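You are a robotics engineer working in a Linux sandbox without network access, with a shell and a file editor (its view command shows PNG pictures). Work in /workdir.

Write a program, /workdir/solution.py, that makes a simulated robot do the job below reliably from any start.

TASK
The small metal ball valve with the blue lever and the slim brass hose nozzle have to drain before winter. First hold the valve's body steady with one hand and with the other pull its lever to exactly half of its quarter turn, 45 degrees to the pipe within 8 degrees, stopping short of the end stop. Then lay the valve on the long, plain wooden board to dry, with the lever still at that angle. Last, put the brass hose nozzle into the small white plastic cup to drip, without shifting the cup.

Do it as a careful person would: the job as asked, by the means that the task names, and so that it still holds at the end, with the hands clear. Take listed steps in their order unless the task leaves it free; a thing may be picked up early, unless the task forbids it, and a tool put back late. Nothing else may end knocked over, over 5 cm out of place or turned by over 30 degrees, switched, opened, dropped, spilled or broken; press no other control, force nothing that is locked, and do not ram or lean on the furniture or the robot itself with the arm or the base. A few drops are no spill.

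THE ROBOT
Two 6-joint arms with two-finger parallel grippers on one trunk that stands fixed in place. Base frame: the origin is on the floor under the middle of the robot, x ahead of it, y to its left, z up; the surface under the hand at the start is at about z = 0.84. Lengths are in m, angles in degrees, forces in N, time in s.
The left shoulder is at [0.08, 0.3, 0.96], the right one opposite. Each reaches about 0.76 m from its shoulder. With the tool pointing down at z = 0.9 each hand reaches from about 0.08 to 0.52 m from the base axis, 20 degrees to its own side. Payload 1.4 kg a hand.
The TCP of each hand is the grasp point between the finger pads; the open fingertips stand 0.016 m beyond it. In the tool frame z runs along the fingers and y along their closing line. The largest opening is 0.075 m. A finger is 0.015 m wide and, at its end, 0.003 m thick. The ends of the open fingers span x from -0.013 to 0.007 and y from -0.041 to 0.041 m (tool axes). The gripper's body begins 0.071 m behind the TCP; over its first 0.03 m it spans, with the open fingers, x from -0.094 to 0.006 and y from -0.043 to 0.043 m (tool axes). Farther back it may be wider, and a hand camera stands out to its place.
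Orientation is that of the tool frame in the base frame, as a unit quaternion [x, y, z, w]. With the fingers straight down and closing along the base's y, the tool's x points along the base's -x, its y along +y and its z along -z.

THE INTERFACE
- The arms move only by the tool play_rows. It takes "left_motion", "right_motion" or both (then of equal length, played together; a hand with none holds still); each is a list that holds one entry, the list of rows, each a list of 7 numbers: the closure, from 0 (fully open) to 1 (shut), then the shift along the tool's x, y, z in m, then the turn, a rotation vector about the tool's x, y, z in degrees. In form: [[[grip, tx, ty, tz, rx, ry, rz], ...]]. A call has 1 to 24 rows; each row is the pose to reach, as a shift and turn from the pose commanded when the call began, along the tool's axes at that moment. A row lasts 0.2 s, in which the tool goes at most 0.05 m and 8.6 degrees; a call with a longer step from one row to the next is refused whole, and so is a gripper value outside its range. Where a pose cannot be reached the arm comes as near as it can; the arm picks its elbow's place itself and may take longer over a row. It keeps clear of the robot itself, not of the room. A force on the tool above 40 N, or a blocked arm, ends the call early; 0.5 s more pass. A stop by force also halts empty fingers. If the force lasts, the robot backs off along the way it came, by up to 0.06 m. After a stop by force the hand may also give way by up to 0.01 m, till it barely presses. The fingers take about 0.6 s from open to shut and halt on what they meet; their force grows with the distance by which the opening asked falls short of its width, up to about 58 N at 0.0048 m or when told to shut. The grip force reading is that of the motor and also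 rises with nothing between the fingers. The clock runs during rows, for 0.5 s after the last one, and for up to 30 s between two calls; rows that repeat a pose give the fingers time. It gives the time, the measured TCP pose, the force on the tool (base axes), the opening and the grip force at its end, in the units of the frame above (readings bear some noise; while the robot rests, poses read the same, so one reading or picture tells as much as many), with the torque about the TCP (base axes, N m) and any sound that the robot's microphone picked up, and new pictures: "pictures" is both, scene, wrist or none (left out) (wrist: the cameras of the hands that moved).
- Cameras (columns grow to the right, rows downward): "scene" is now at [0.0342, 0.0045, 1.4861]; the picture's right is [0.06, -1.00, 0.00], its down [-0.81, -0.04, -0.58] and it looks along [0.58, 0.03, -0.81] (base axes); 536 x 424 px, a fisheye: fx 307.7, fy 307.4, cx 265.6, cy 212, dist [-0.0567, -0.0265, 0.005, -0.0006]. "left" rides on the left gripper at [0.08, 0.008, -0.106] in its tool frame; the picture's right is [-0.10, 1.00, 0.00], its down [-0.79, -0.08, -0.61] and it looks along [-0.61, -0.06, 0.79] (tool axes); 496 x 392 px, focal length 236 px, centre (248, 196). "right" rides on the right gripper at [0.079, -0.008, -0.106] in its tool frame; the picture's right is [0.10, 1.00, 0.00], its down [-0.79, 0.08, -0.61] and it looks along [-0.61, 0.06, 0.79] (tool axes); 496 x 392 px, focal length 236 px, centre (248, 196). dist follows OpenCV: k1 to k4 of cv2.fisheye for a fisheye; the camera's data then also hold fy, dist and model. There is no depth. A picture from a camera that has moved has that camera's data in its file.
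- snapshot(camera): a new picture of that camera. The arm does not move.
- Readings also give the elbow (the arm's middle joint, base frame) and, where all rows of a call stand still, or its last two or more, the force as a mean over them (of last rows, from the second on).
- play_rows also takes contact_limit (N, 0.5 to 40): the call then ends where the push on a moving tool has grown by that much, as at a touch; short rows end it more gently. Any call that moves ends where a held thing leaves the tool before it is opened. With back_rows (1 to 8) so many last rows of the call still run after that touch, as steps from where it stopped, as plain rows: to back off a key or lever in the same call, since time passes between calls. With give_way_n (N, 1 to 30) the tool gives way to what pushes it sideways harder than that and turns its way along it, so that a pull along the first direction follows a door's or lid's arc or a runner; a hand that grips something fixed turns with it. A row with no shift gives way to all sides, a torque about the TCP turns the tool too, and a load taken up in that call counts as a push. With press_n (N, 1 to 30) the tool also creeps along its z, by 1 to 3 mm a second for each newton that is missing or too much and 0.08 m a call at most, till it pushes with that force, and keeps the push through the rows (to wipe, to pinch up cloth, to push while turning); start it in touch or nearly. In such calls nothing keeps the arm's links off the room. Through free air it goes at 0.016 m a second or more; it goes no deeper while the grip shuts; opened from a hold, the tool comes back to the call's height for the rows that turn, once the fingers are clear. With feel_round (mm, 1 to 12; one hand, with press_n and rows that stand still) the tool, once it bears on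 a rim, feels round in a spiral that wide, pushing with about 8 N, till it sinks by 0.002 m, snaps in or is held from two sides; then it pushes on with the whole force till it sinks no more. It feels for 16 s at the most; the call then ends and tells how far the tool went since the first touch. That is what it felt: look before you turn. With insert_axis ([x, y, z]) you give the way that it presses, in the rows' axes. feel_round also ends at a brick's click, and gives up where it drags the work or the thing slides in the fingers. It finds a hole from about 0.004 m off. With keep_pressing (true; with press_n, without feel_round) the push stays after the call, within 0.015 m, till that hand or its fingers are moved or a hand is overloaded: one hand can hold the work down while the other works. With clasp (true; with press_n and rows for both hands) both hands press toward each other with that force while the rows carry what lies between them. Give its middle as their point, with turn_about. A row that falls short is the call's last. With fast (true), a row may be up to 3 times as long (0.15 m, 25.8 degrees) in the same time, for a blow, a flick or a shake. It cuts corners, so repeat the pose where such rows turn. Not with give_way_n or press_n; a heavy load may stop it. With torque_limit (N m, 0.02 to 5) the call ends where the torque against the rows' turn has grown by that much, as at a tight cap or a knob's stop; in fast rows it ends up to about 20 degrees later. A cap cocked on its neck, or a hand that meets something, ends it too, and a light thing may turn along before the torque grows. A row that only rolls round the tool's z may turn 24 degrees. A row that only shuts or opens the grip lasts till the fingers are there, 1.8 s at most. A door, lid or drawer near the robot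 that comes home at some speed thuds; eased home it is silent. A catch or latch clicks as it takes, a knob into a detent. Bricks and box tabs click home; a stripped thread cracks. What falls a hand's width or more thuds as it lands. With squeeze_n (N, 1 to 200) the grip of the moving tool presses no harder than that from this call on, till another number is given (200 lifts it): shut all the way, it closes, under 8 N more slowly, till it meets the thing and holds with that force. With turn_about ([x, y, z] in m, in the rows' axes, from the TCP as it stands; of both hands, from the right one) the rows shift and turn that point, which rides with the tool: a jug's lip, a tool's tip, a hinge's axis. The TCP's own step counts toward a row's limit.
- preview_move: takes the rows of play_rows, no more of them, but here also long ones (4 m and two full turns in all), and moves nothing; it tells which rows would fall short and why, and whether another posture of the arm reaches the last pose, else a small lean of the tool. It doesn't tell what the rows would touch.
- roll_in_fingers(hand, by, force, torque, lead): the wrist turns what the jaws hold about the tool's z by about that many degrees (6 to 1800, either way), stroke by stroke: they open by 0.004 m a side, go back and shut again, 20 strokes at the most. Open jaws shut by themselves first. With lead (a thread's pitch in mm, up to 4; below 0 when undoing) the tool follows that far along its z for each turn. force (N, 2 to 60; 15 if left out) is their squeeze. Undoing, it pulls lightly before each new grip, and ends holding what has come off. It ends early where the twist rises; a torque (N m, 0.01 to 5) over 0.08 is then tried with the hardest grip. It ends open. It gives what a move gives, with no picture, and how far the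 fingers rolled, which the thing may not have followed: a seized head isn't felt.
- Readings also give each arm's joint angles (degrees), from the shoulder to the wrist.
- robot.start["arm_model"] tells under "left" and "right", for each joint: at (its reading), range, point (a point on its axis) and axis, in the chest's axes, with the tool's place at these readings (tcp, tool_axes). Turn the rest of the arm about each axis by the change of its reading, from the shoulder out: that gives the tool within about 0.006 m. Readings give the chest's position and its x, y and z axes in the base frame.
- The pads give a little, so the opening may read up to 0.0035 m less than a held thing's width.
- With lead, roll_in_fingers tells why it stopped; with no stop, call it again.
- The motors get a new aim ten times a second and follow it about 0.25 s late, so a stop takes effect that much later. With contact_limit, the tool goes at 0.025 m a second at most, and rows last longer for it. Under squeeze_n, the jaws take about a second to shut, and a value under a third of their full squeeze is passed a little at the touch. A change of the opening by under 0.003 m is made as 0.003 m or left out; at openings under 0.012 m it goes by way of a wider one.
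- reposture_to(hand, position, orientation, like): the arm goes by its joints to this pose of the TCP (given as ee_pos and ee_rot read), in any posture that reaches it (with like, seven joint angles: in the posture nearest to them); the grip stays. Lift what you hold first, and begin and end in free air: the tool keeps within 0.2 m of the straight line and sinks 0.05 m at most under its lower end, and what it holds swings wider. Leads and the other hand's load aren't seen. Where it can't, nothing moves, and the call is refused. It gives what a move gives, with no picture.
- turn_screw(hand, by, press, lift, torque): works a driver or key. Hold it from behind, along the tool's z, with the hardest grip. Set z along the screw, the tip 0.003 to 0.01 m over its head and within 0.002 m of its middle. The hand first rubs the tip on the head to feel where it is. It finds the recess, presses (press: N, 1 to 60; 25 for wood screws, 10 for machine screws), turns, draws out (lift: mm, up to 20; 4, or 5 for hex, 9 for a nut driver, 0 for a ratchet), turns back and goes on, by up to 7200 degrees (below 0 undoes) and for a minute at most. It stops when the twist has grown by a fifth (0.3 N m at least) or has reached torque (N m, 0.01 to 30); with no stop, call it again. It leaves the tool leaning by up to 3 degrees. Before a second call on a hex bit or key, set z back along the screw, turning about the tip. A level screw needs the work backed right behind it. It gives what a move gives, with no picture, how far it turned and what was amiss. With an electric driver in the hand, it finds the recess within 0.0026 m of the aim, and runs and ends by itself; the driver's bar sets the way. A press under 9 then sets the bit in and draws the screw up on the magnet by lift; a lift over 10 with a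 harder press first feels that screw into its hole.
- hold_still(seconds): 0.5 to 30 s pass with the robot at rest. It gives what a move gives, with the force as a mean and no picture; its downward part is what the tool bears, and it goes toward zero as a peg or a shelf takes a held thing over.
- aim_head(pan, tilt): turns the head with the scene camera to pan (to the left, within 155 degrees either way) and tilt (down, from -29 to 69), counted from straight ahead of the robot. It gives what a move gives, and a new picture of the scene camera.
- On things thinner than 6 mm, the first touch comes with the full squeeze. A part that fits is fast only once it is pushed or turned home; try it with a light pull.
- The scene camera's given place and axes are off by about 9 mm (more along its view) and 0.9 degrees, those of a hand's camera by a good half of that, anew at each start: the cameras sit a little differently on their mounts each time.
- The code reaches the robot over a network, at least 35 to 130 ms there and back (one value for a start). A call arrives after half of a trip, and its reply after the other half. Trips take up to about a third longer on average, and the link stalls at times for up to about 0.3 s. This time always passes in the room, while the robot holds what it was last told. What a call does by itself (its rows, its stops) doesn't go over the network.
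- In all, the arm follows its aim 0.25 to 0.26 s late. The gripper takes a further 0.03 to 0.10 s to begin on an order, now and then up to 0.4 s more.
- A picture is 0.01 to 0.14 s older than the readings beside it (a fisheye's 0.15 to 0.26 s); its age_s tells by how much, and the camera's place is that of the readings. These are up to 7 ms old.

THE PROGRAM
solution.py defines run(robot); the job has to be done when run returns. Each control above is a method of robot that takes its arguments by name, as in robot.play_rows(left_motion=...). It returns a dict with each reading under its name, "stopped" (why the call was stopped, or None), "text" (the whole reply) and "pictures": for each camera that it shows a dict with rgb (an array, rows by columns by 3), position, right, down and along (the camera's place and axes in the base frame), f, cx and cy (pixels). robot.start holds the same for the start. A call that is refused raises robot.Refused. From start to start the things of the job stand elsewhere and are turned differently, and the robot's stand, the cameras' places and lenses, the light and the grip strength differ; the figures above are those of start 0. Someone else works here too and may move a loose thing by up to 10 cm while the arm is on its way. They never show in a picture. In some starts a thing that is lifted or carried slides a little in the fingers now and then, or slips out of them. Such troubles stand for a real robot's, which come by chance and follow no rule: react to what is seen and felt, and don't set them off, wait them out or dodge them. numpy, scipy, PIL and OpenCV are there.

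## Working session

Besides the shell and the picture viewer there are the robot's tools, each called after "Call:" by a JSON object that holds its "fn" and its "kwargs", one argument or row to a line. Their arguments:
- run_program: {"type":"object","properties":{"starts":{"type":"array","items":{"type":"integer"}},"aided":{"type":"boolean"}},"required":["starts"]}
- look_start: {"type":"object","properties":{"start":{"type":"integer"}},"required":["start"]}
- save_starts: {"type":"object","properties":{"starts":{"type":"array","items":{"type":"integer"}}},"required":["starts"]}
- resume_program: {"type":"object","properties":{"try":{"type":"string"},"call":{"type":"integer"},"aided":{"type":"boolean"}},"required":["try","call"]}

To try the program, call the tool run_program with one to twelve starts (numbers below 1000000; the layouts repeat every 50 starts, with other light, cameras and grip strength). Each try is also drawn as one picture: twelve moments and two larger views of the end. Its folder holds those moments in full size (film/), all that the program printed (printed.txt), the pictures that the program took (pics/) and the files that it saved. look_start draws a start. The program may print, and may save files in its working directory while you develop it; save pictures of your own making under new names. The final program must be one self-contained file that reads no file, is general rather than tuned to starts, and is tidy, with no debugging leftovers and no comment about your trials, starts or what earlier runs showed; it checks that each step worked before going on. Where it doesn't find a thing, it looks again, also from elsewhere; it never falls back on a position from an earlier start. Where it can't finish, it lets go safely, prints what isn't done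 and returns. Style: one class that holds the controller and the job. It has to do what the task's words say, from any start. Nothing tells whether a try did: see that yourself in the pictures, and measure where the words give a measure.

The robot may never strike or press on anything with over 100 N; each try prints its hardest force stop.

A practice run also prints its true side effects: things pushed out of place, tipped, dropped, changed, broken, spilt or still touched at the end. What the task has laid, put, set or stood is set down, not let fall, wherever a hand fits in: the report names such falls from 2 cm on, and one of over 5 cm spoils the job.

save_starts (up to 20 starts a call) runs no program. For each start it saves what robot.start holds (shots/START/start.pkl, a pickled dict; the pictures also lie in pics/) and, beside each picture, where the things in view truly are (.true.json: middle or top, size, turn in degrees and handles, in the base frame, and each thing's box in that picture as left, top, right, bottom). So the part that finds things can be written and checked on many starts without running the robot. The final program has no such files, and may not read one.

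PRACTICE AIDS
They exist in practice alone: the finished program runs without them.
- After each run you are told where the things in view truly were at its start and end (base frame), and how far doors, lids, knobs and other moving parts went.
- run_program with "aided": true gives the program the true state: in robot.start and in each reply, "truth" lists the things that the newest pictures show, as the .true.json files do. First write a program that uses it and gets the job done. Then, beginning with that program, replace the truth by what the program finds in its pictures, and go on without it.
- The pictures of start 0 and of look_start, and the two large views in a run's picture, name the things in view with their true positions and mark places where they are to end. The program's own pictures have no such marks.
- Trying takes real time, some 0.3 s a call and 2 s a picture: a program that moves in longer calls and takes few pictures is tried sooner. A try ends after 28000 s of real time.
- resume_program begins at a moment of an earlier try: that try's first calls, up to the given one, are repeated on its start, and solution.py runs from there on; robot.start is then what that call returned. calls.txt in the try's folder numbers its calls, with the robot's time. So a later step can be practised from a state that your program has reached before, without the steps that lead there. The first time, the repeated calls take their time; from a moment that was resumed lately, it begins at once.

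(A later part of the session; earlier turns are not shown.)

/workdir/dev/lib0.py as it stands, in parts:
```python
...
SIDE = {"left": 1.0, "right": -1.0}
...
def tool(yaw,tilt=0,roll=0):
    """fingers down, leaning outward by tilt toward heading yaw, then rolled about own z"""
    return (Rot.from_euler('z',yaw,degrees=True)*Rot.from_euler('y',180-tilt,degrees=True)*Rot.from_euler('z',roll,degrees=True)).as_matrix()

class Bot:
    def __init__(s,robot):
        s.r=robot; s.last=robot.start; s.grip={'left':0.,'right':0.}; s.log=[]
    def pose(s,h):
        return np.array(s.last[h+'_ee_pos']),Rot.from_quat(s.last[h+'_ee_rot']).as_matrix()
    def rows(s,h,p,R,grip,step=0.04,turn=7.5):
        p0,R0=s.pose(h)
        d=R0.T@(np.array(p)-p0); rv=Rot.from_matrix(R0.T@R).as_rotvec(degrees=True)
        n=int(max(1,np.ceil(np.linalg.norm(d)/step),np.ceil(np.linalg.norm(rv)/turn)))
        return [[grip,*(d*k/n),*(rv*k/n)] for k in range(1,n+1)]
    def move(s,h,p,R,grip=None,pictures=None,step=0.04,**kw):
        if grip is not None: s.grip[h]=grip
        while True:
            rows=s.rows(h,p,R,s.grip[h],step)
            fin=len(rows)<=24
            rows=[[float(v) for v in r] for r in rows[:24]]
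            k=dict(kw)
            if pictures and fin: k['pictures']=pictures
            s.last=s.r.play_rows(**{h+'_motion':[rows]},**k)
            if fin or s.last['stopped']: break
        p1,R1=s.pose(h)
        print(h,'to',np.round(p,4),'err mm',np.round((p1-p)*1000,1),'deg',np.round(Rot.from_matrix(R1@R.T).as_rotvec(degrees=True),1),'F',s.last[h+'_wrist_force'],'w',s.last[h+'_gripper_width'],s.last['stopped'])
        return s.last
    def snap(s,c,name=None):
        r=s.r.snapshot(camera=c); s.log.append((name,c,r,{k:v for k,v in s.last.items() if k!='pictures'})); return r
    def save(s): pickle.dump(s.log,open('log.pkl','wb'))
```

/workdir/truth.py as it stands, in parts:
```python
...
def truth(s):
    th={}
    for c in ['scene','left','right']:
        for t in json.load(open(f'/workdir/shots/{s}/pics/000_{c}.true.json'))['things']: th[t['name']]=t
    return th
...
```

View /workdir/pics/z.png

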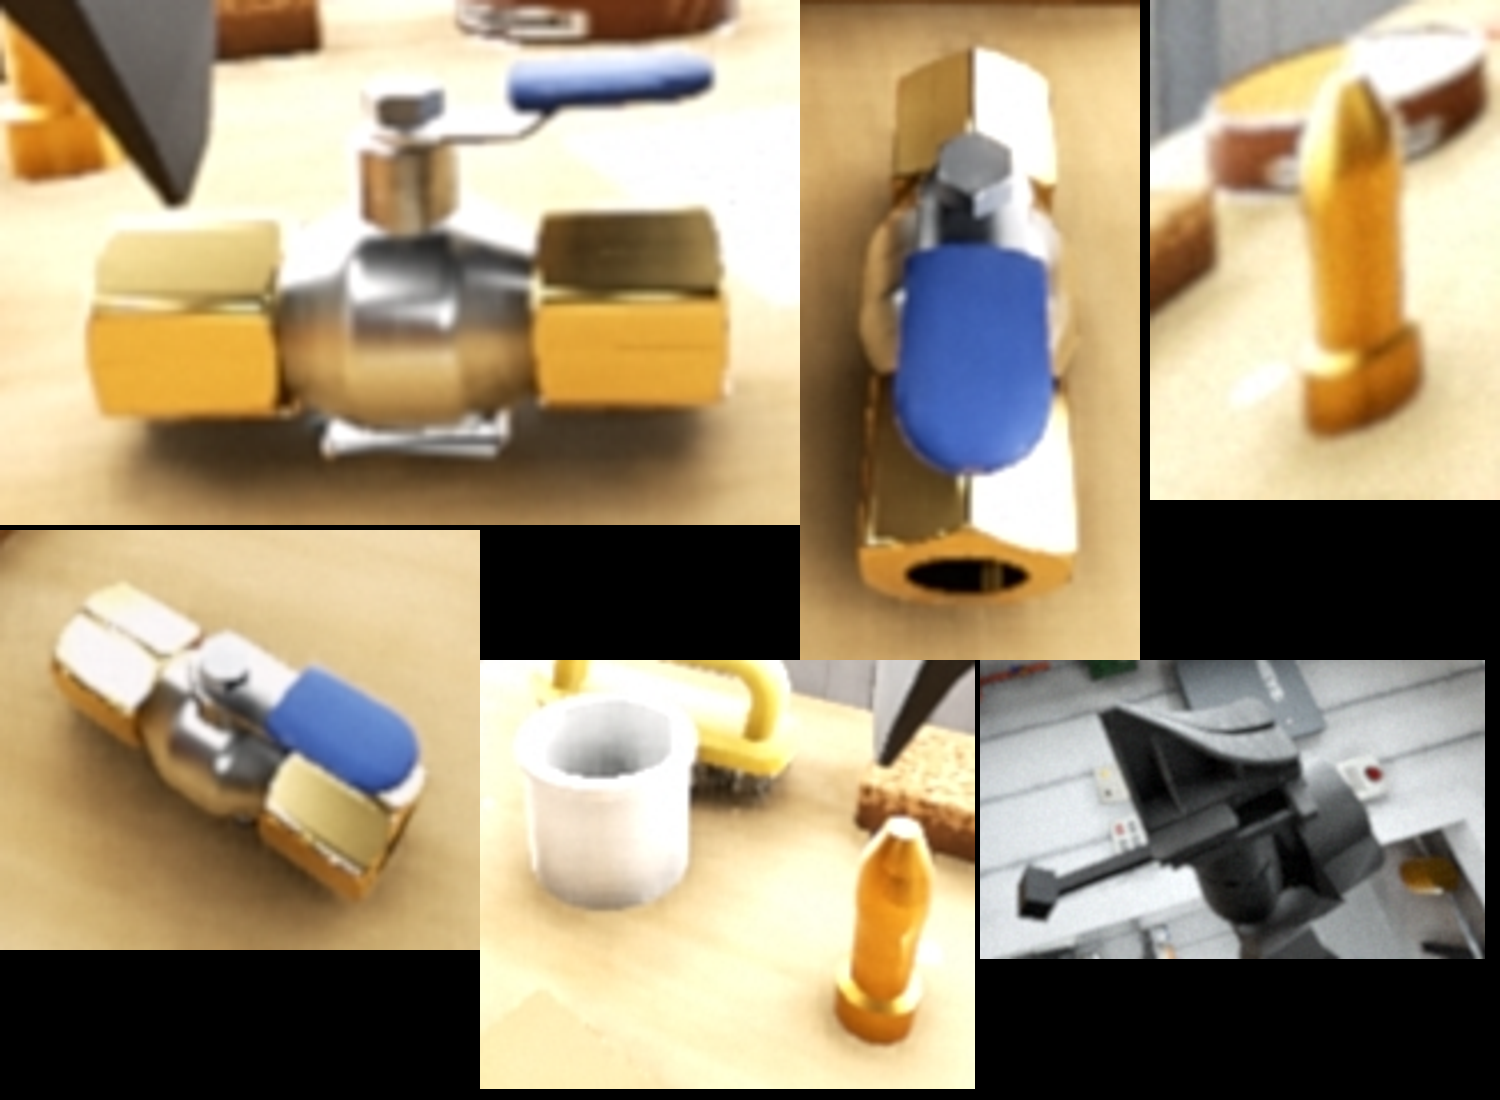

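```bash
cd /workdir/dev; cat > vis0.py <<'E'
import numpy as np, cv2
from scipy.spatial import ConvexHull
from scipy.spatial.transform import Rotation as Rot
from scipy.ndimage import map_coordinates

def frame(p=(0,0,0),R=None):
    T=np.eye(4); T[:3,3]=p
    if R is not None: T[:3,:3]=R
    return T
def spin(axis,deg): return frame(R=Rot.from_euler(axis,deg,degrees=True).as_matrix())
def apply(T,p): return np.asarray(p)@np.swapaxes(T[...,:3,:3],-1,-2)+T[...,None,:3,3] if T.ndim>2 else np.asarray(p)@T[:3,:3].T+T[:3,3]
def cam_pose(pic): return frame(pic['position'],Rot.from_matrix(np.column_stack([pic['right'],pic['down'],pic['along']])).as_matrix())
def project(pic,c):
    z=np.maximum(c[...,2],1e-3); x,y=c[...,0]/z,c[...,1]/z
    if 'dist' in pic:
        r=np.maximum(np.hypot(x,y),1e-9); t=np.arctan(r)
        k=t*(1+sum(d*t**(2*i+2) for i,d in enumerate(pic['dist'])))/r
        x,y=x*k,y*k
    return np.stack([pic['f']*x+pic['cx']-.5,pic.get('fy',pic['f'])*y+pic['cy']-.5],-1)
def lathe(profile,sides=24,along_x=False,z=0):
    a=np.arange(sides)*2*np.pi/sides
    p=np.array([[r*np.sin(t),r*np.cos(t),s] for s,r in profile for t in a])
    return (p[:,[2,0,1]]+[0,0,z] if along_x else p)
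def box(x,y,z): return np.array([[a,b,c] for a in x for b in y for c in z],float)
def build(parts,step=2.5):
    rows=[];planes=[]
    for k,(pts,kind) in enumerate(parts):
        h=ConvexHull(pts); eq=h.equations
        planes.append(np.unique(eq.round(5),axis=0)*[1,1,1,.001])
        for i,nb in enumerate(h.neighbors):
            for m,j in enumerate(nb):
                if j>i and eq[i,:3]@eq[j,:3]<.9995:
                    a,b=pts[np.delete(h.simplices[i],m)]; L=np.linalg.norm(b-a); n=max(1,round(L/step))
                    for t in (np.arange(n)+.5)/n: rows.append([*(a+t*(b-a))/1000,*(b-a)/L,*eq[i,:3],*eq[j,:3],k,kind,L/n])
    r=np.array(rows)
    return dict(p=r[:,:3],t=r[:,3:6],n1=r[:,6:9],n2=r[:,9:12],part=r[:,12].astype(int),kind=r[:,13].astype(int),len=r[:,14],planes=planes)
def hidden(planes,p,eye,slack=0.0003):
    out=np.zeros(len(p),bool)
    for pl in planes:
        d0=p@pl[:,:3].T+pl[:,3]+slack; den=(eye-p)@pl[:,:3].T
        t=-d0/np.where(np.abs(den)<1e-12,1e-12,den)
        out|=np.where(den<0,t,0).max(1).clip(0)<np.where(den>=0,t,1).min(1).clip(max=1)
    return out
def contour(model,T):
    eye=np.linalg.inv(T)[:3,3]; v=eye-model['p']
    f1,f2=(v*model['n1']).sum(1)>0,(v*model['n2']).sum(1)>0
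    sharp=(model['n1']*model['n2']).sum(1)<.7
    i=np.flatnonzero((f1!=f2)|(sharp&f1))
    i=i[~hidden(model['planes'],model['p'][i],eye)]
    return i,(f1!=f2)[i]
def draw(img,pic,model,T,k=1,col=(255,0,255)):
    i,s=contour(model,T); u=(project(pic,apply(T,model['p'][i]))+.5)*k
    for q in u: cv2.circle(img,(int(q[0]*16),int(q[1]*16)),20,col,-1,cv2.LINE_AA,4)
    return img
def sleeve(x0,x1,w,z0,z1,ang=0):
    a=np.radians(np.arange(-90,91,15))
    o=[(x0,-w),(x0,w)]+[(x1-w+w*np.cos(t),w*np.sin(t)) for t in a]
    return apply(spin('z',-ang),np.array([[x,y,z] for x,y in o for z in (z0,z1)]))
def valve(ang=0,zc=18.5,hr=15.,h0=17.5,br=17,s0=14,s1=42,sw=8.5,sz=51,st=2.5,nz=52):
    return [(sleeve(s0,s1,sw,sz-st,sz+st,ang),1),
      (lathe([(h0,hr),(42.5,hr)],6,True,zc),0),(lathe([(-h0,hr),(-42.5,hr)],6,True,zc),0),
      (lathe([(-h0,12.5),(-7,br),(7,br),(h0,12.5)],24,True,zc),0),
      (lathe([(30,7),(44,7)],16),0),(lathe([(46,5.5),(nz,5.5)],12),0)]
E
cat > t2.py <<'E'
from vis0 import *
import pickle
from scipy.optimize import minimize
log=pickle.load(open('../runs/005_start6/log.pkl','rb'))
pics=[l[2]['pictures'][l[1]] for l in log if l[1]=='right'][:4]
W=frame([.455,-.15,.84])@spin('z',-105)
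M=build(valve())
out=[]
for pic in pics:
    T=np.linalg.inv(cam_pose(pic))@W
    im=cv2.resize(pic['rgb'],None,fx=4,fy=4,interpolation=cv2.INTER_CUBIC)
    draw(im,pic,M,T,4); u=(project(pic,apply(T,[0,0,.03]))*4).astype(int)
    out.append(im[max(0,u[1]-350):max(0,u[1]-350)+700,u[0]-375:u[0]+375])
cv2.imwrite('../pics/z.png',np.vstack([np.hstack(out[:2]),np.hstack(out[2:])])[...,::-1])
E
python3 t2.py
```

```text
(no output)
```

View /workdir/pics/z.png

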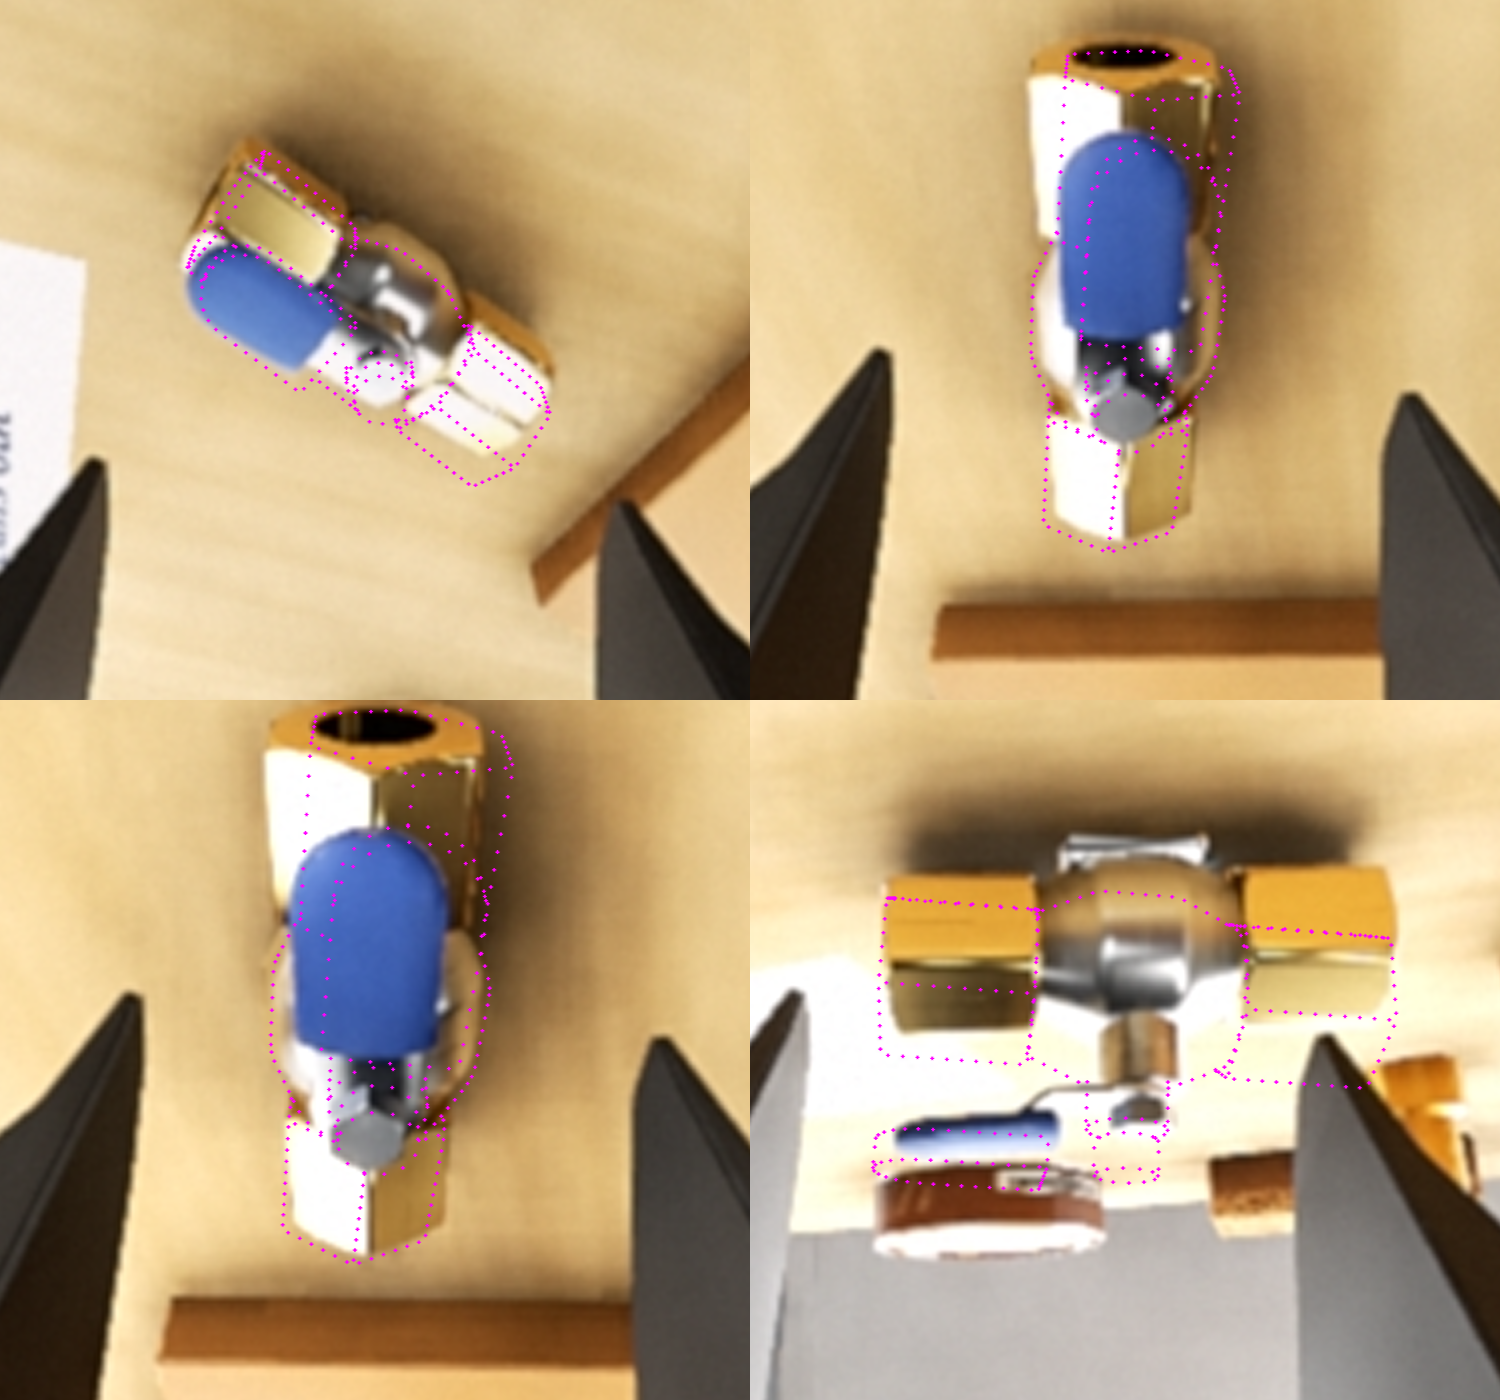

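```bash
cd /workdir/dev; cat >> vis0.py <<'E'
TINT=np.array([[0,0,0],[0,0,-1.],[0,.7,.7],[0,0,-1.]])
def prepare(pic,blur=.7):
    lab=cv2.cvtColor(pic['rgb'].astype(np.float32)/255,cv2.COLOR_RGB2Lab)
    s=cv2.GaussianBlur(lab,(0,0),blur)
    pic['lab']=s; pic['gx']=cv2.Sobel(s,-1,1,0,scale=1/8); pic['gy']=cv2.Sobel(s,-1,0,1,scale=1/8)
    return pic
def sample(img,u):
    m=u.reshape(-1,u.shape[-2],2).astype(np.float32)
    return cv2.remap(img,m,None,cv2.INTER_LINEAR).reshape(u.shape[:-1]+img.shape[2:])
def outline(pic,model,T):
    i,rim=contour(model,T)
    c=apply(T,model['p'][i]); u=project(pic,c)
    t=project(pic,apply(T,model['p'][i]+model['t'][i]*.001))-u
    L=np.linalg.norm(t,axis=1); n=t[:,::-1]*[1,-1]/np.maximum(L,1e-9)[:,None]
    o=project(pic,apply(T,model['p'][i]+(model['n1'][i]+model['n2'][i])*.0005))-u
    n*=np.where((o*n).sum(1)<0,-1,1)[:,None]
    kind=model['kind'][i]; w=L*model['len'][i]*np.where(kind>0,np.where(rim,2.5,0),1)
    k=w>0
    return model['p'][i][k],u[k],n[k],kind[k],w[k]
def response(pic,u,n,kind,floor=3.):
    gx,gy=sample(pic['gx'],u),sample(pic['gy'],u)
    gn=gx*n[...,:1]+gy*n[...,1:]; gt=gx*n[...,1:]-gy*n[...,:1]
    tint=TINT[kind]
    a=np.where(kind>0,-(gn*tint).sum(-1),np.linalg.norm(gn,axis=-1))
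    b=np.where(kind>0,(gt*tint).sum(-1),np.linalg.norm(gt,axis=-1))
    return np.maximum(a,0),a*np.abs(a)/(a*a+4*b*b+floor**2)
def refine(pic,model,T,T0=None,sig=(.02,.02,.02,4,4,30),reach=(6,4,3,2,1.5,1.2),mid=(0,0,.025)):
    T0=T if T0 is None else T0
    W=1/np.r_[sig[:3],np.radians(sig[3:])]; mid=np.array(mid)
    for r in reach:
        p,u,n,kind,w=outline(pic,model,T)
        s=np.linspace(-2*r,2*r,25)
        a,q=response(pic,u+s[:,None,None]*n,n,kind)
        e=np.sqrt(a)*np.maximum(q,0)*np.exp(-.5*(s/r)**2)[:,None]
        peak=(a>=np.roll(a,1,0))&(a>np.roll(a,-1,0)); peak[[0,-1]]=False
        j=(e*peak).argmax(0).clip(1,23); m=np.arange(len(u))
        l,c,h=a[j-1,m],a[j,m],a[j+1,m]
        d=s[j]+(s[1]-s[0])*np.clip(.5*(l-h)/np.minimum(l-2*c+h,-1e-6),-.5,.5)
        wt=w*np.maximum(q[j,m],0)*peak[j,m]/12
        J=np.stack([((project(pic,apply(T,p+dp*1e-4))-u)*n).sum(1)*1e4 for dp in [*np.eye(3),*(np.cross(ax,p-mid) for ax in np.eye(3))]],1)
        D=np.linalg.inv(T0)@T; off=np.r_[apply(D,mid)-mid,Rot.from_matrix(D[:3,:3]).as_rotvec()]
        x=np.zeros(6)
        for it in range(5):
            ww=wt/(1+((d-J@x)/(r*.5))**2)/(r*.5)**2
            x=np.linalg.solve(J.T@(J*ww[:,None])+np.diag(W*W),J.T@(ww*d)-W*W*off)
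        T=T@frame(mid+x[:3],Rot.from_rotvec(x[3:]).as_matrix())@frame(-mid)
    p,u,n,kind,w=outline(pic,model,T)
    a,q=response(pic,u,n,kind)
    return T,(q*w).sum()/w.sum(),(np.sqrt(a)*q*w).sum()/w.sum()
E
cat > t2.py <<'E'
from vis0 import *
import pickle
log=pickle.load(open('../runs/005_start6/log.pkl','rb'))
pics=[prepare(l[2]['pictures'][l[1]]) for l in log if l[1]=='right'][:4]
W=frame([.455,-.15,.84])@spin('z',-105)
P=dict(zc=18.5,hr=15.,h0=17.5,br=17,s0=14,s1=42,sw=8.5,sz=51,st=2.5,nz=52)
M=build(valve(**P))
Ts=[]
for pic in pics:
    T0=np.linalg.inv(cam_pose(pic))@W
    c=[refine(pic,M,T0@frame([0,0,dz])@spin('z',a),T0,reach=(10,8,6,4,3,2,1.5)) for a in (-5,0,5) for dz in (0,-.005)]
    Ts.append(max(c,key=lambda r:r[1])[0])
def ev(P,Ts):
    M=build(valve(**P)); r=[refine(pic,M,T,reach=(2,1.5,1.2)) for pic,T in zip(pics,Ts)]
    return sum(x[2] for x in r),[x[0] for x in r]
best,Ts=ev(P,Ts)
for st in (1,.5,.5,.25):
    for k in P:
        if k in('br',): continue
        for sg in (1,-1):
            while True:
                Q=dict(P);Q[k]+=sg*st; v,T2=ev(Q,Ts)
                if v>best+.003: best,Ts,P=v,T2,Q
                else: break
    print(best,P)
out=[];M=build(valve(**P))
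for pic,T in zip(pics,Ts):
    V=cam_pose(pic)@T; print(((apply(V,[0,0,.02])-apply(W,[0,0,.02]))*1000).round(1),Rot.from_matrix((V@np.linalg.inv(W))[:3,:3]).as_rotvec(degrees=True).round(1),refine(pic,M,T,reach=(1,))[1])
    im=cv2.resize(pic['rgb'],None,fx=4,fy=4,interpolation=cv2.INTER_CUBIC)
    draw(im,pic,M,T,4); u=(project(pic,apply(T,[0,0,.03]))*4).astype(int)
    out.append(im[max(0,u[1]-300):max(0,u[1]-300)+600,u[0]-300:u[0]+300])
cv2.imwrite('../pics/z.png',np.vstack([np.hstack(out[:2]),np.hstack(out[2:])])[...,::-1])
E
time python3 t2.py
```

```text
8.488165779245598 {'zc': 18.5, 'hr': 15.0, 'h0': 17.5, 'br': 17, 's0': 15, 's1': 42, 'sw': 8.5, 'sz': 53, 'st': 1.5, 'nz': 52}
8.546418355296574 {'zc': 18.5, 'hr': 15.0, 'h0': 17.5, 'br': 17, 's0': 14.5, 's1': 42.5, 'sw': 8.5, 'sz': 53, 'st': 1.5, 'nz': 52}
8.557259769489573 {'zc': 18.5, 'hr': 15.0, 'h0': 17.5, 'br': 17, 's0': 15.0, 's1': 42.5, 'sw': 8.5, 'sz': 53, 'st': 1.5, 'nz': 52}
8.65604209752868 {'zc': 18.5, 'hr': 15.25, 'h0': 17.5, 'br': 17, 's0': 15.0, 's1': 42.5, 'sw': 8.75, 'sz': 53.5, 'st': 1.25, 'nz': 52.75}
[-2.9 -1.2 -5.1] [0.2 3.  4.4] 0.6293279170308514
[ 0.5 -0.9 -1.8] [-0.2  0.2  5.6] 0.6408462314493651
[ 0.9 -0.3 -1.4] [-0.3  0.9  5.2] 0.6560298329980407
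[ 0.6  0.6 -9.2] [-4.3  3.2  3.3] 0.6875316872987114
real	0m6.536s
user	0m6.044s
sys	0m0.347s
```

View /workdir/pics/z.png

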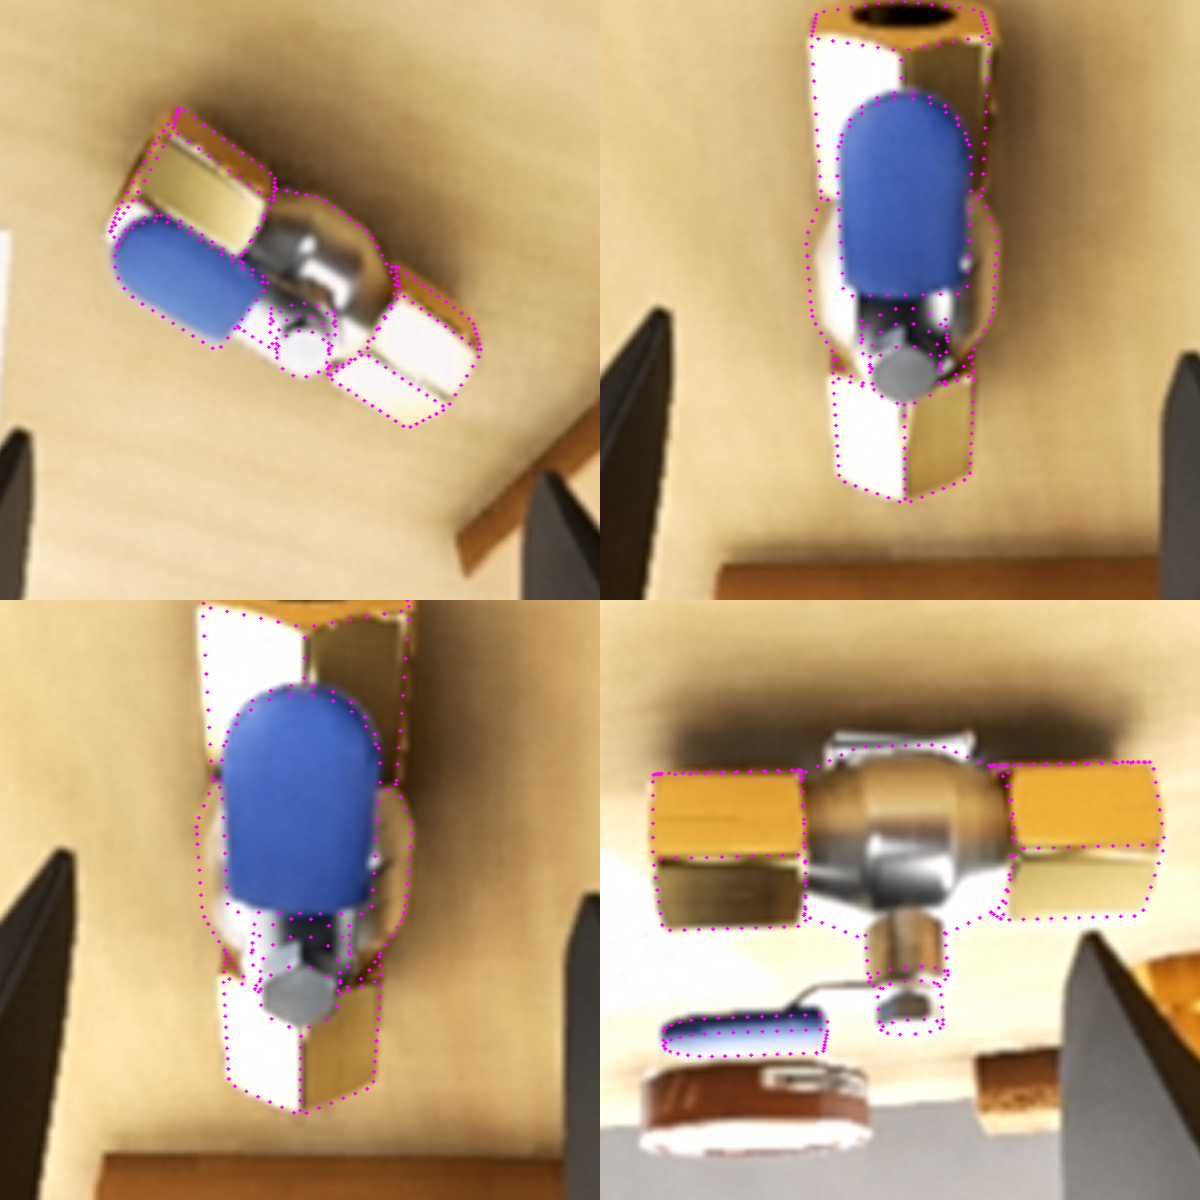

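```bash
cd /workdir/dev; sed -i 's/def valve(ang=0,.*/def valve(ang=0,zc=17,hr=15.3,h0=17.5,br=17,s0=15,s1=42.5,sw=8.75,sz=52,st=1.3,nz=51.3):/; s/(lathe(\[(30,7),(44,7)\],16),0),(lathe(\[(46,5.5),(nz,5.5)\],12),0)/(lathe([(30,6.8),(43.5,6.8)],16),0),(lathe([(45.5,5.5),(nz,5.5)],12),0)/' vis0.py
python3 - <<'E'
s=open('lib0.py').read()
s=s[:s.index('class Bot')]
s+='''
def rv(R): return Rot.from_matrix(R[:3,:3]).as_rotvec(degrees=True)
def TT(p,yaw,tilt=0,roll=0): return frame(p,tool(yaw,tilt,roll))
inv=np.linalg.inv
class Bot:
    def __init__(s,robot):
        s.r=robot; s.last=robot.start; s.grip={'left':0.,'right':0.}; s.log=[]
        s.cmd={h:s.pose(h) for h in SIDE}
    def pose(s,h):
        return frame(s.last[h+'_ee_pos'],Rot.from_quat(s.last[h+'_ee_rot']).as_matrix())
    def play(s,paths,grip=None,step=0.04,turn=7.5,rest=0,**kw):
        """paths: hand -> list of commanded poses"""
        dense={}
        for h,ps in paths.items():
            if grip is not None: s.grip[h]=grip
            o=[];A=s.cmd[h]
            for B in ps:
                D=inv(A)@B; w=rv(D)
                n=int(max(1,np.ceil(np.linalg.norm(D[:3,3])/step),np.ceil(np.linalg.norm(w)/turn)))
                o+=[A@frame(D[:3,3]*k/n,Rot.from_rotvec(w*k/n,degrees=True).as_matrix()) for k in range(1,n+1)]; A=B
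            dense[h]=o
        n=max(map(len,dense.values()))+rest
        for h in dense: dense[h]+=[dense[h][-1]]*(n-len(dense[h]))
        for i in range(0,n,24):
            a={}
            for h,o in dense.items():
                a[h+'_motion']=[[[float(v) for v in (s.grip[h],*(inv(s.cmd[h])@B)[:3,3],*rv(inv(s.cmd[h])@B))] for B in o[i:i+24]]]
            s.last=s.r.play_rows(**a,**kw)
            for h,o in dense.items(): s.cmd[h]=o[i:i+24][-1]
            if s.last['stopped']:
                print('STOPPED',s.last['stopped'],s.last['text'][:300])
                for h in dense: s.cmd[h]=s.pose(h)
                break
    def rep(s,h,T,tag=''):
        P=s.pose(h)
        print(tag,h[0],'err',np.round((P-T)[:3,3]*1000,1),np.round(rv(P@inv(T)),1),'lag',np.round((P-s.cmd[h])[:3,3]*1000,1),np.round(rv(P@inv(s.cmd[h])),1),'F',s.last[h+'_wrist_force'],s.last[h+'_moment'],'w',s.last[h+'_gripper_width'],s.last[h+'_gripper_force'])
    def go(s,h,T,n=0,tag='',**kw):
        s.play({h:[T]},**kw); s.rep(h,T,tag)
        for i in range(n): s.fix(h,T)
    def fix(s,h,T,gain=1.):
        P=s.pose(h); C=s.cmd[h]
        s.play({h:[frame(C[:3,3]+gain*(T-P)[:3,3],Rot.from_rotvec(gain*rv(T@inv(P)),degrees=True).as_matrix()@C[:3,:3])]}); s.rep(h,T,'  fix')
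    def snap(s,c,name=None):
        r=s.r.snapshot(camera=c); s.log.append((name,c,r,{k:v for k,v in s.last.items() if k!='pictures'}))
        s.truth={t['name']:t for t in r.get('truth',[])}
        return prepare(dict(r['pictures'][c]))
    def save(s): pickle.dump(s.log,open('log.pkl','wb'))
    def see(s,h,W,ang=0):
        pic=s.snap(h); M=build(valve(ang)); T0=inv(cam_pose(pic))@W
        c=[refine(pic,M,T0@frame([dx,dy,0]),T0,sig=(.02,.02,.02,4,4,6),reach=(10,8,6,4,3,2,1.5)) for dx in (-.01,0,.01) for dy in (-.01,0,.01)]
        T,sc,_=max(c,key=lambda r:r[1]); V=cam_pose(pic)@T
        im=cv2.resize(pic['rgb'],None,fx=2,fy=2,interpolation=cv2.INTER_CUBIC); draw(im,pic,M,T,2)
        cv2.imwrite(f'fit{len(s.log):02d}.png',im[...,::-1])
        print('see',round(sc,2),((apply(V,[0,0,.02])-apply(W,[0,0,.02]))*1000).round(1),rv(V@inv(W)).round(1))
        return V
    def tv(s):
        v=s.truth.get('ball valve'); l=s.truth.get('ball valve lever')
        print('   TRUE',v and (v['centre'],v['yaw'],v['tilt']),l and l['now'])
        return v and frame(np.array(v['centre'])-[0,0,.022])@spin('z',v['yaw'])
'''
open('lib0.py','w').write(s)
E
cat > e2.py <<'E'

def run(robot):
    b=Bot(robot)
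    b.last=robot.aim_head(pan=0,tilt=50); b.snap('scene'); W=b.tv()
    for h in SIDE: b.go(h,frame([0,0,.1])@b.pose(h))
    print(robot.preview_move(right_motion=[[[0,0,0,.02,0,0,0],[0,-.4,0,0,0,0,0]]])['text'])
    G=TT([-.030,0,.017],0,40)
    b.go('right',frame([0,0,.05])@W@G@frame([0,0,-.05]))
    b.go('right',W@G@frame([0,0,-.05]),n=3)
    V=b.see('right',W)
    b.go('right',V@G@frame([0,0,-.02]),n=2)
    V=b.see('right',V)
    b.go('right',V@G,n=2)
    V=b.see('right',V)
    b.play({'right':[b.cmd['right']]},grip=1,rest=4); b.rep('right',V@G,'shut')
    b.snap('right'); b.tv()
    b.go('right',frame([0,0,.08])@b.cmd['right']); b.snap('right'); b.tv()
    H=frame([.40,-.02,.95])@spin('z',100)
    b.go('right',H@G,n=1); b.snap('right'); b.snap('scene'); b.tv()
    L=TT([.031,0,.050],180,45)
    b.go('left',H@TT([.06,0,.13],180,25),n=1)
    V=b.see('left',H)
    b.go('left',V@L@frame([0,0,-.04]),n=1,grip=.3)
    V=b.see('left',V)
    b.go('left',V@L,n=2)
    b.snap('left'); b.snap('right'); b.snap('scene'); b.tv()
    b.play({'left':[b.cmd['left']]},grip=1,rest=4); b.rep('left',V@L,'shut'); b.rep('right',H@G)
    b.snap('scene'); b.tv()
    C=b.cmd['left']; P=b.pose('left')
    for a in (5,10,15,20,30,40,45,50):
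        X=V@spin('z',-a)@inv(V)
        b.play({'left':[X@C]},turn=4); b.rep('left',X@P,a); b.rep('right',H@G)
        b.snap('scene'); b.tv()
    b.snap('left'); b.snap('right')
    b.play({'left':[b.cmd['left']]},grip=.3,rest=4); b.rep('left',X@P,'open'); b.rep('right',H@G)
    b.snap('scene'); b.tv()
    b.go('left',b.cmd['left']@frame([0,0,-.05]))
    b.go('left',H@TT([.05,0,.10],180,15),grip=0)
    b.see('left',V,45); b.tv()
    b.save()
E
cat vis0.py lib0.py e2.py > ../solution.py
```

```text
(no output)
```

Call:
{"fn": "run_program", "kwargs": {
  "starts": [20],
  "aided": true
}}

```text
start 20: the program ran to its end; ended at 46 s after 64 calls; force stops 0; side effects: spare ball valve is still touched; picture: runs/006_start20/film.png
truly, at the start (base frame, m): ball valve middle [0.513, -0.108, 0.862], turned 55.0 degrees; ball valve lever middle [0.522, -0.096, 0.888], turned to 0.0 degrees (shut 90.0, open 0.0); oak shelf board middle [0.471, 0.032, 0.85], turned -173.0 degrees; hose nozzle middle [0.664, -0.053, 0.882], turned -99.0 degrees; mixing cup middle [0.621, 0.173, 0.873], turned 57.0 degrees; chore list middle [0.585, -0.28, 0.84], its own corners [[0.634, -0.206, 0.84], [0.524, -0.215, 0.84], [0.536, -0.355, 0.84], [0.646, -0.345, 0.84]], 100% lying open; trailer hubcap middle [0.49, -0.55, 0.853], turned -90.0 degrees; wheel cloth middle [0.727, -0.447, 0.843], its own corners [[0.796, -0.522, 0.844], [0.799, -0.383, 0.843], [0.661, -0.375, 0.845], [0.658, -0.514, 0.843]], 100% lying open; tin of paste wax middle [0.78, -0.26, 0.853], turned 90.0 degrees; waxing brush middle [0.743, 0.107, 0.882], turned 90.0 degrees; sanding block middle [0.79, -0.1, 0.855], turned 90.0 degrees
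truly, at the end (base frame, m): ball valve middle [0.399, -0.029, 0.972], turned 98.0 degrees; ball valve lever middle [0.401, -0.013, 0.997], turned to 20.9 degrees (shut 90.0, open 0.0); oak shelf board middle [0.471, 0.032, 0.85], turned -173.0 degrees; hose nozzle middle [0.664, -0.053, 0.882], turned -99.0 degrees; mixing cup middle [0.621, 0.173, 0.873], turned 57.0 degrees; chore list middle [0.585, -0.28, 0.84], its own corners [[0.634, -0.206, 0.84], [0.524, -0.215, 0.84], [0.536, -0.355, 0.84], [0.646, -0.345, 0.84]], 100% lying open; sanding block middle [0.79, -0.1, 0.855], turned 90.0 degrees
truly, parts that move: ball valve lever turns from 90 (shut) to 0 (open) degrees: 0 at the start, 0 to 20.9 on the way, 20.9 at the end
.9 1.7 8.1] F [-9.3, 4.7, -5.2] [-0.47, -0.04, 0.51] w 0.0137 56.2
 r err [ 1.6  1.5 -0.2] [ 0.7  1.3 -1.6] lag [ -0.5  -5.8 -12.5] [-1.6  2.9 -2.6] F [1.2, -2.5, -3.8] [0.26, 0.09, -0.53] w 0.0256 56.2
   TRUE ([0.4, -0.02, 0.978], 97.0, 4) 9.2
20 l err [-3.   0.4  3.3] [-0.8  1.   2.9] lag [ 4.3 21.3 -7.8] [0.8 2.3 8.5] F [-8.8, 4.3, -4.0] [-0.5, -0.05, 0.84] w 0.0137 56.1
 r err [2.5 1.9 0.8] [ 1.2  2.  -2.6] lag [  0.4  -5.4 -11.5] [-1.1  3.6 -3.5] F [-0.1, -0.8, -3.0] [0.47, 0.1, -0.82] w 0.0256 56.1
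   TRUE ([0.402, -0.02, 0.98], 96.0, 4) 11.2
30 l err [-4.6  2.6  5. ] [-1.8  1.6  3.9] lag [ 6.2 21.9 -6.2] [0.  2.6 9.4] F [-7.8, 2.8, -4.1] [-0.75, 0.03, 1.22] w 0.0145 56.1
 r err [3.4 3.  2.7] [ 2.2  2.5 -3.1] lag [ 1.3 -4.3 -9.6] [-0.2  4.1 -4. ] F [0.4, -1.8, -4.6] [0.81, -0.01, -1.13] w 0.0258 56.3
   TRUE ([0.404, -0.018, 0.982], 94.0, 4) 16.1
40 l err [-8.1  4.6  5.6] [-2.7  1.7  8.5] lag [ 5.7 21.8 -5.8] [-0.7  2.6 14. ] F [-3.0, 2.5, -1.7] [-0.82, 0.28, 1.37] w 0.0149 55.9
 r err [4.9 3.4 3.1] [ 2.5  2.2 -3. ] lag [ 2.8 -3.9 -9.2] [ 0.2  3.8 -3.9] F [-0.3, -0.8, -4.2] [0.92, -0.26, -1.22] w 0.026 55.5
   TRUE ([0.405, -0.018, 0.982], 94.0, 3) 20.0
45 l err [-10.6   5.7   5.7] [-2.6  1.7 13.1] lag [ 4.8 21.5 -5.8] [-0.6  2.5 18.6] F [-2.4, 1.1, -1.3] [-0.81, 0.28, 1.38] w 0.0149 56.3
 r err [5.  3.3 3.2] [ 2.4  2.1 -3. ] lag [ 2.9 -4.  -9.1] [ 0.1  3.7 -3.9] F [0.7, -0.7, -4.8] [0.96, -0.35, -1.32] w 0.026 56.2
   TRUE ([0.405, -0.018, 0.982], 94.0, 3) 20.3
50 l err [-12.3   6.5   5.3] [-3.1  1.3 17.4] lag [ 4.3 20.9 -6.2] [-1.   2.1 22.8] F [7.2, -1.8, 3.2] [-0.74, 0.49, 1.4] w 0.0151 55.4
 r err [5.4 3.  2.9] [ 2.2  1.7 -2.9] lag [ 3.3 -4.3 -9.4] [-0.1  3.4 -3.8] F [-1.0, -1.1, -3.6] [0.91, -0.51, -1.26] w 0.026 56.2
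   TRUE ([0.405, -0.018, 0.982], 94.0, 3) 20.9
open l err [-21.5  13.4   0.2] [-1.2  0.3 13.4] lag [ -4.9  27.8 -11.3] [ 0.9  0.8 18.9] F [2.9, 2.2, 2.5] [-0.4, -0.09, 0.11] w 0.0519 0.0
 r err [ 6.5 -8.  -1.5] [-0.6  0.5 -2.1] lag [  4.4 -15.3 -13.8] [-3.   2.1 -3.1] F [1.4, -3.5, -3.5] [0.39, 0.17, -0.18] w 0.0256 56.1
   TRUE ([0.406, -0.029, 0.974], 96.0, 2) 20.9
 l err [-29.5   3.2 -46.7] [ 0.7  0.4 18.6] lag [-29.5   3.2 -46.7] [ 0.7  0.4 18.6] F [6.3, 0.1, 3.5] [-0.3, -0.06, 0.05] w 0.0519 0.0
 l err [-28.4 -12.4 -36.6] [-1.5 -2.1 17.9] lag [-28.4 -12.4 -36.6] [-1.5 -2.1 17.9] F [-7.2, 8.9, -2.5] [-0.43, -0.12, -0.12] w 0.0748 0.2
see 0.38 [  9.3 -22.7 -24. ] [-7.6  2.4 -6.2]
   TRUE ([0.399, -0.029, 0.972], 98.0, 2) 20.9
```

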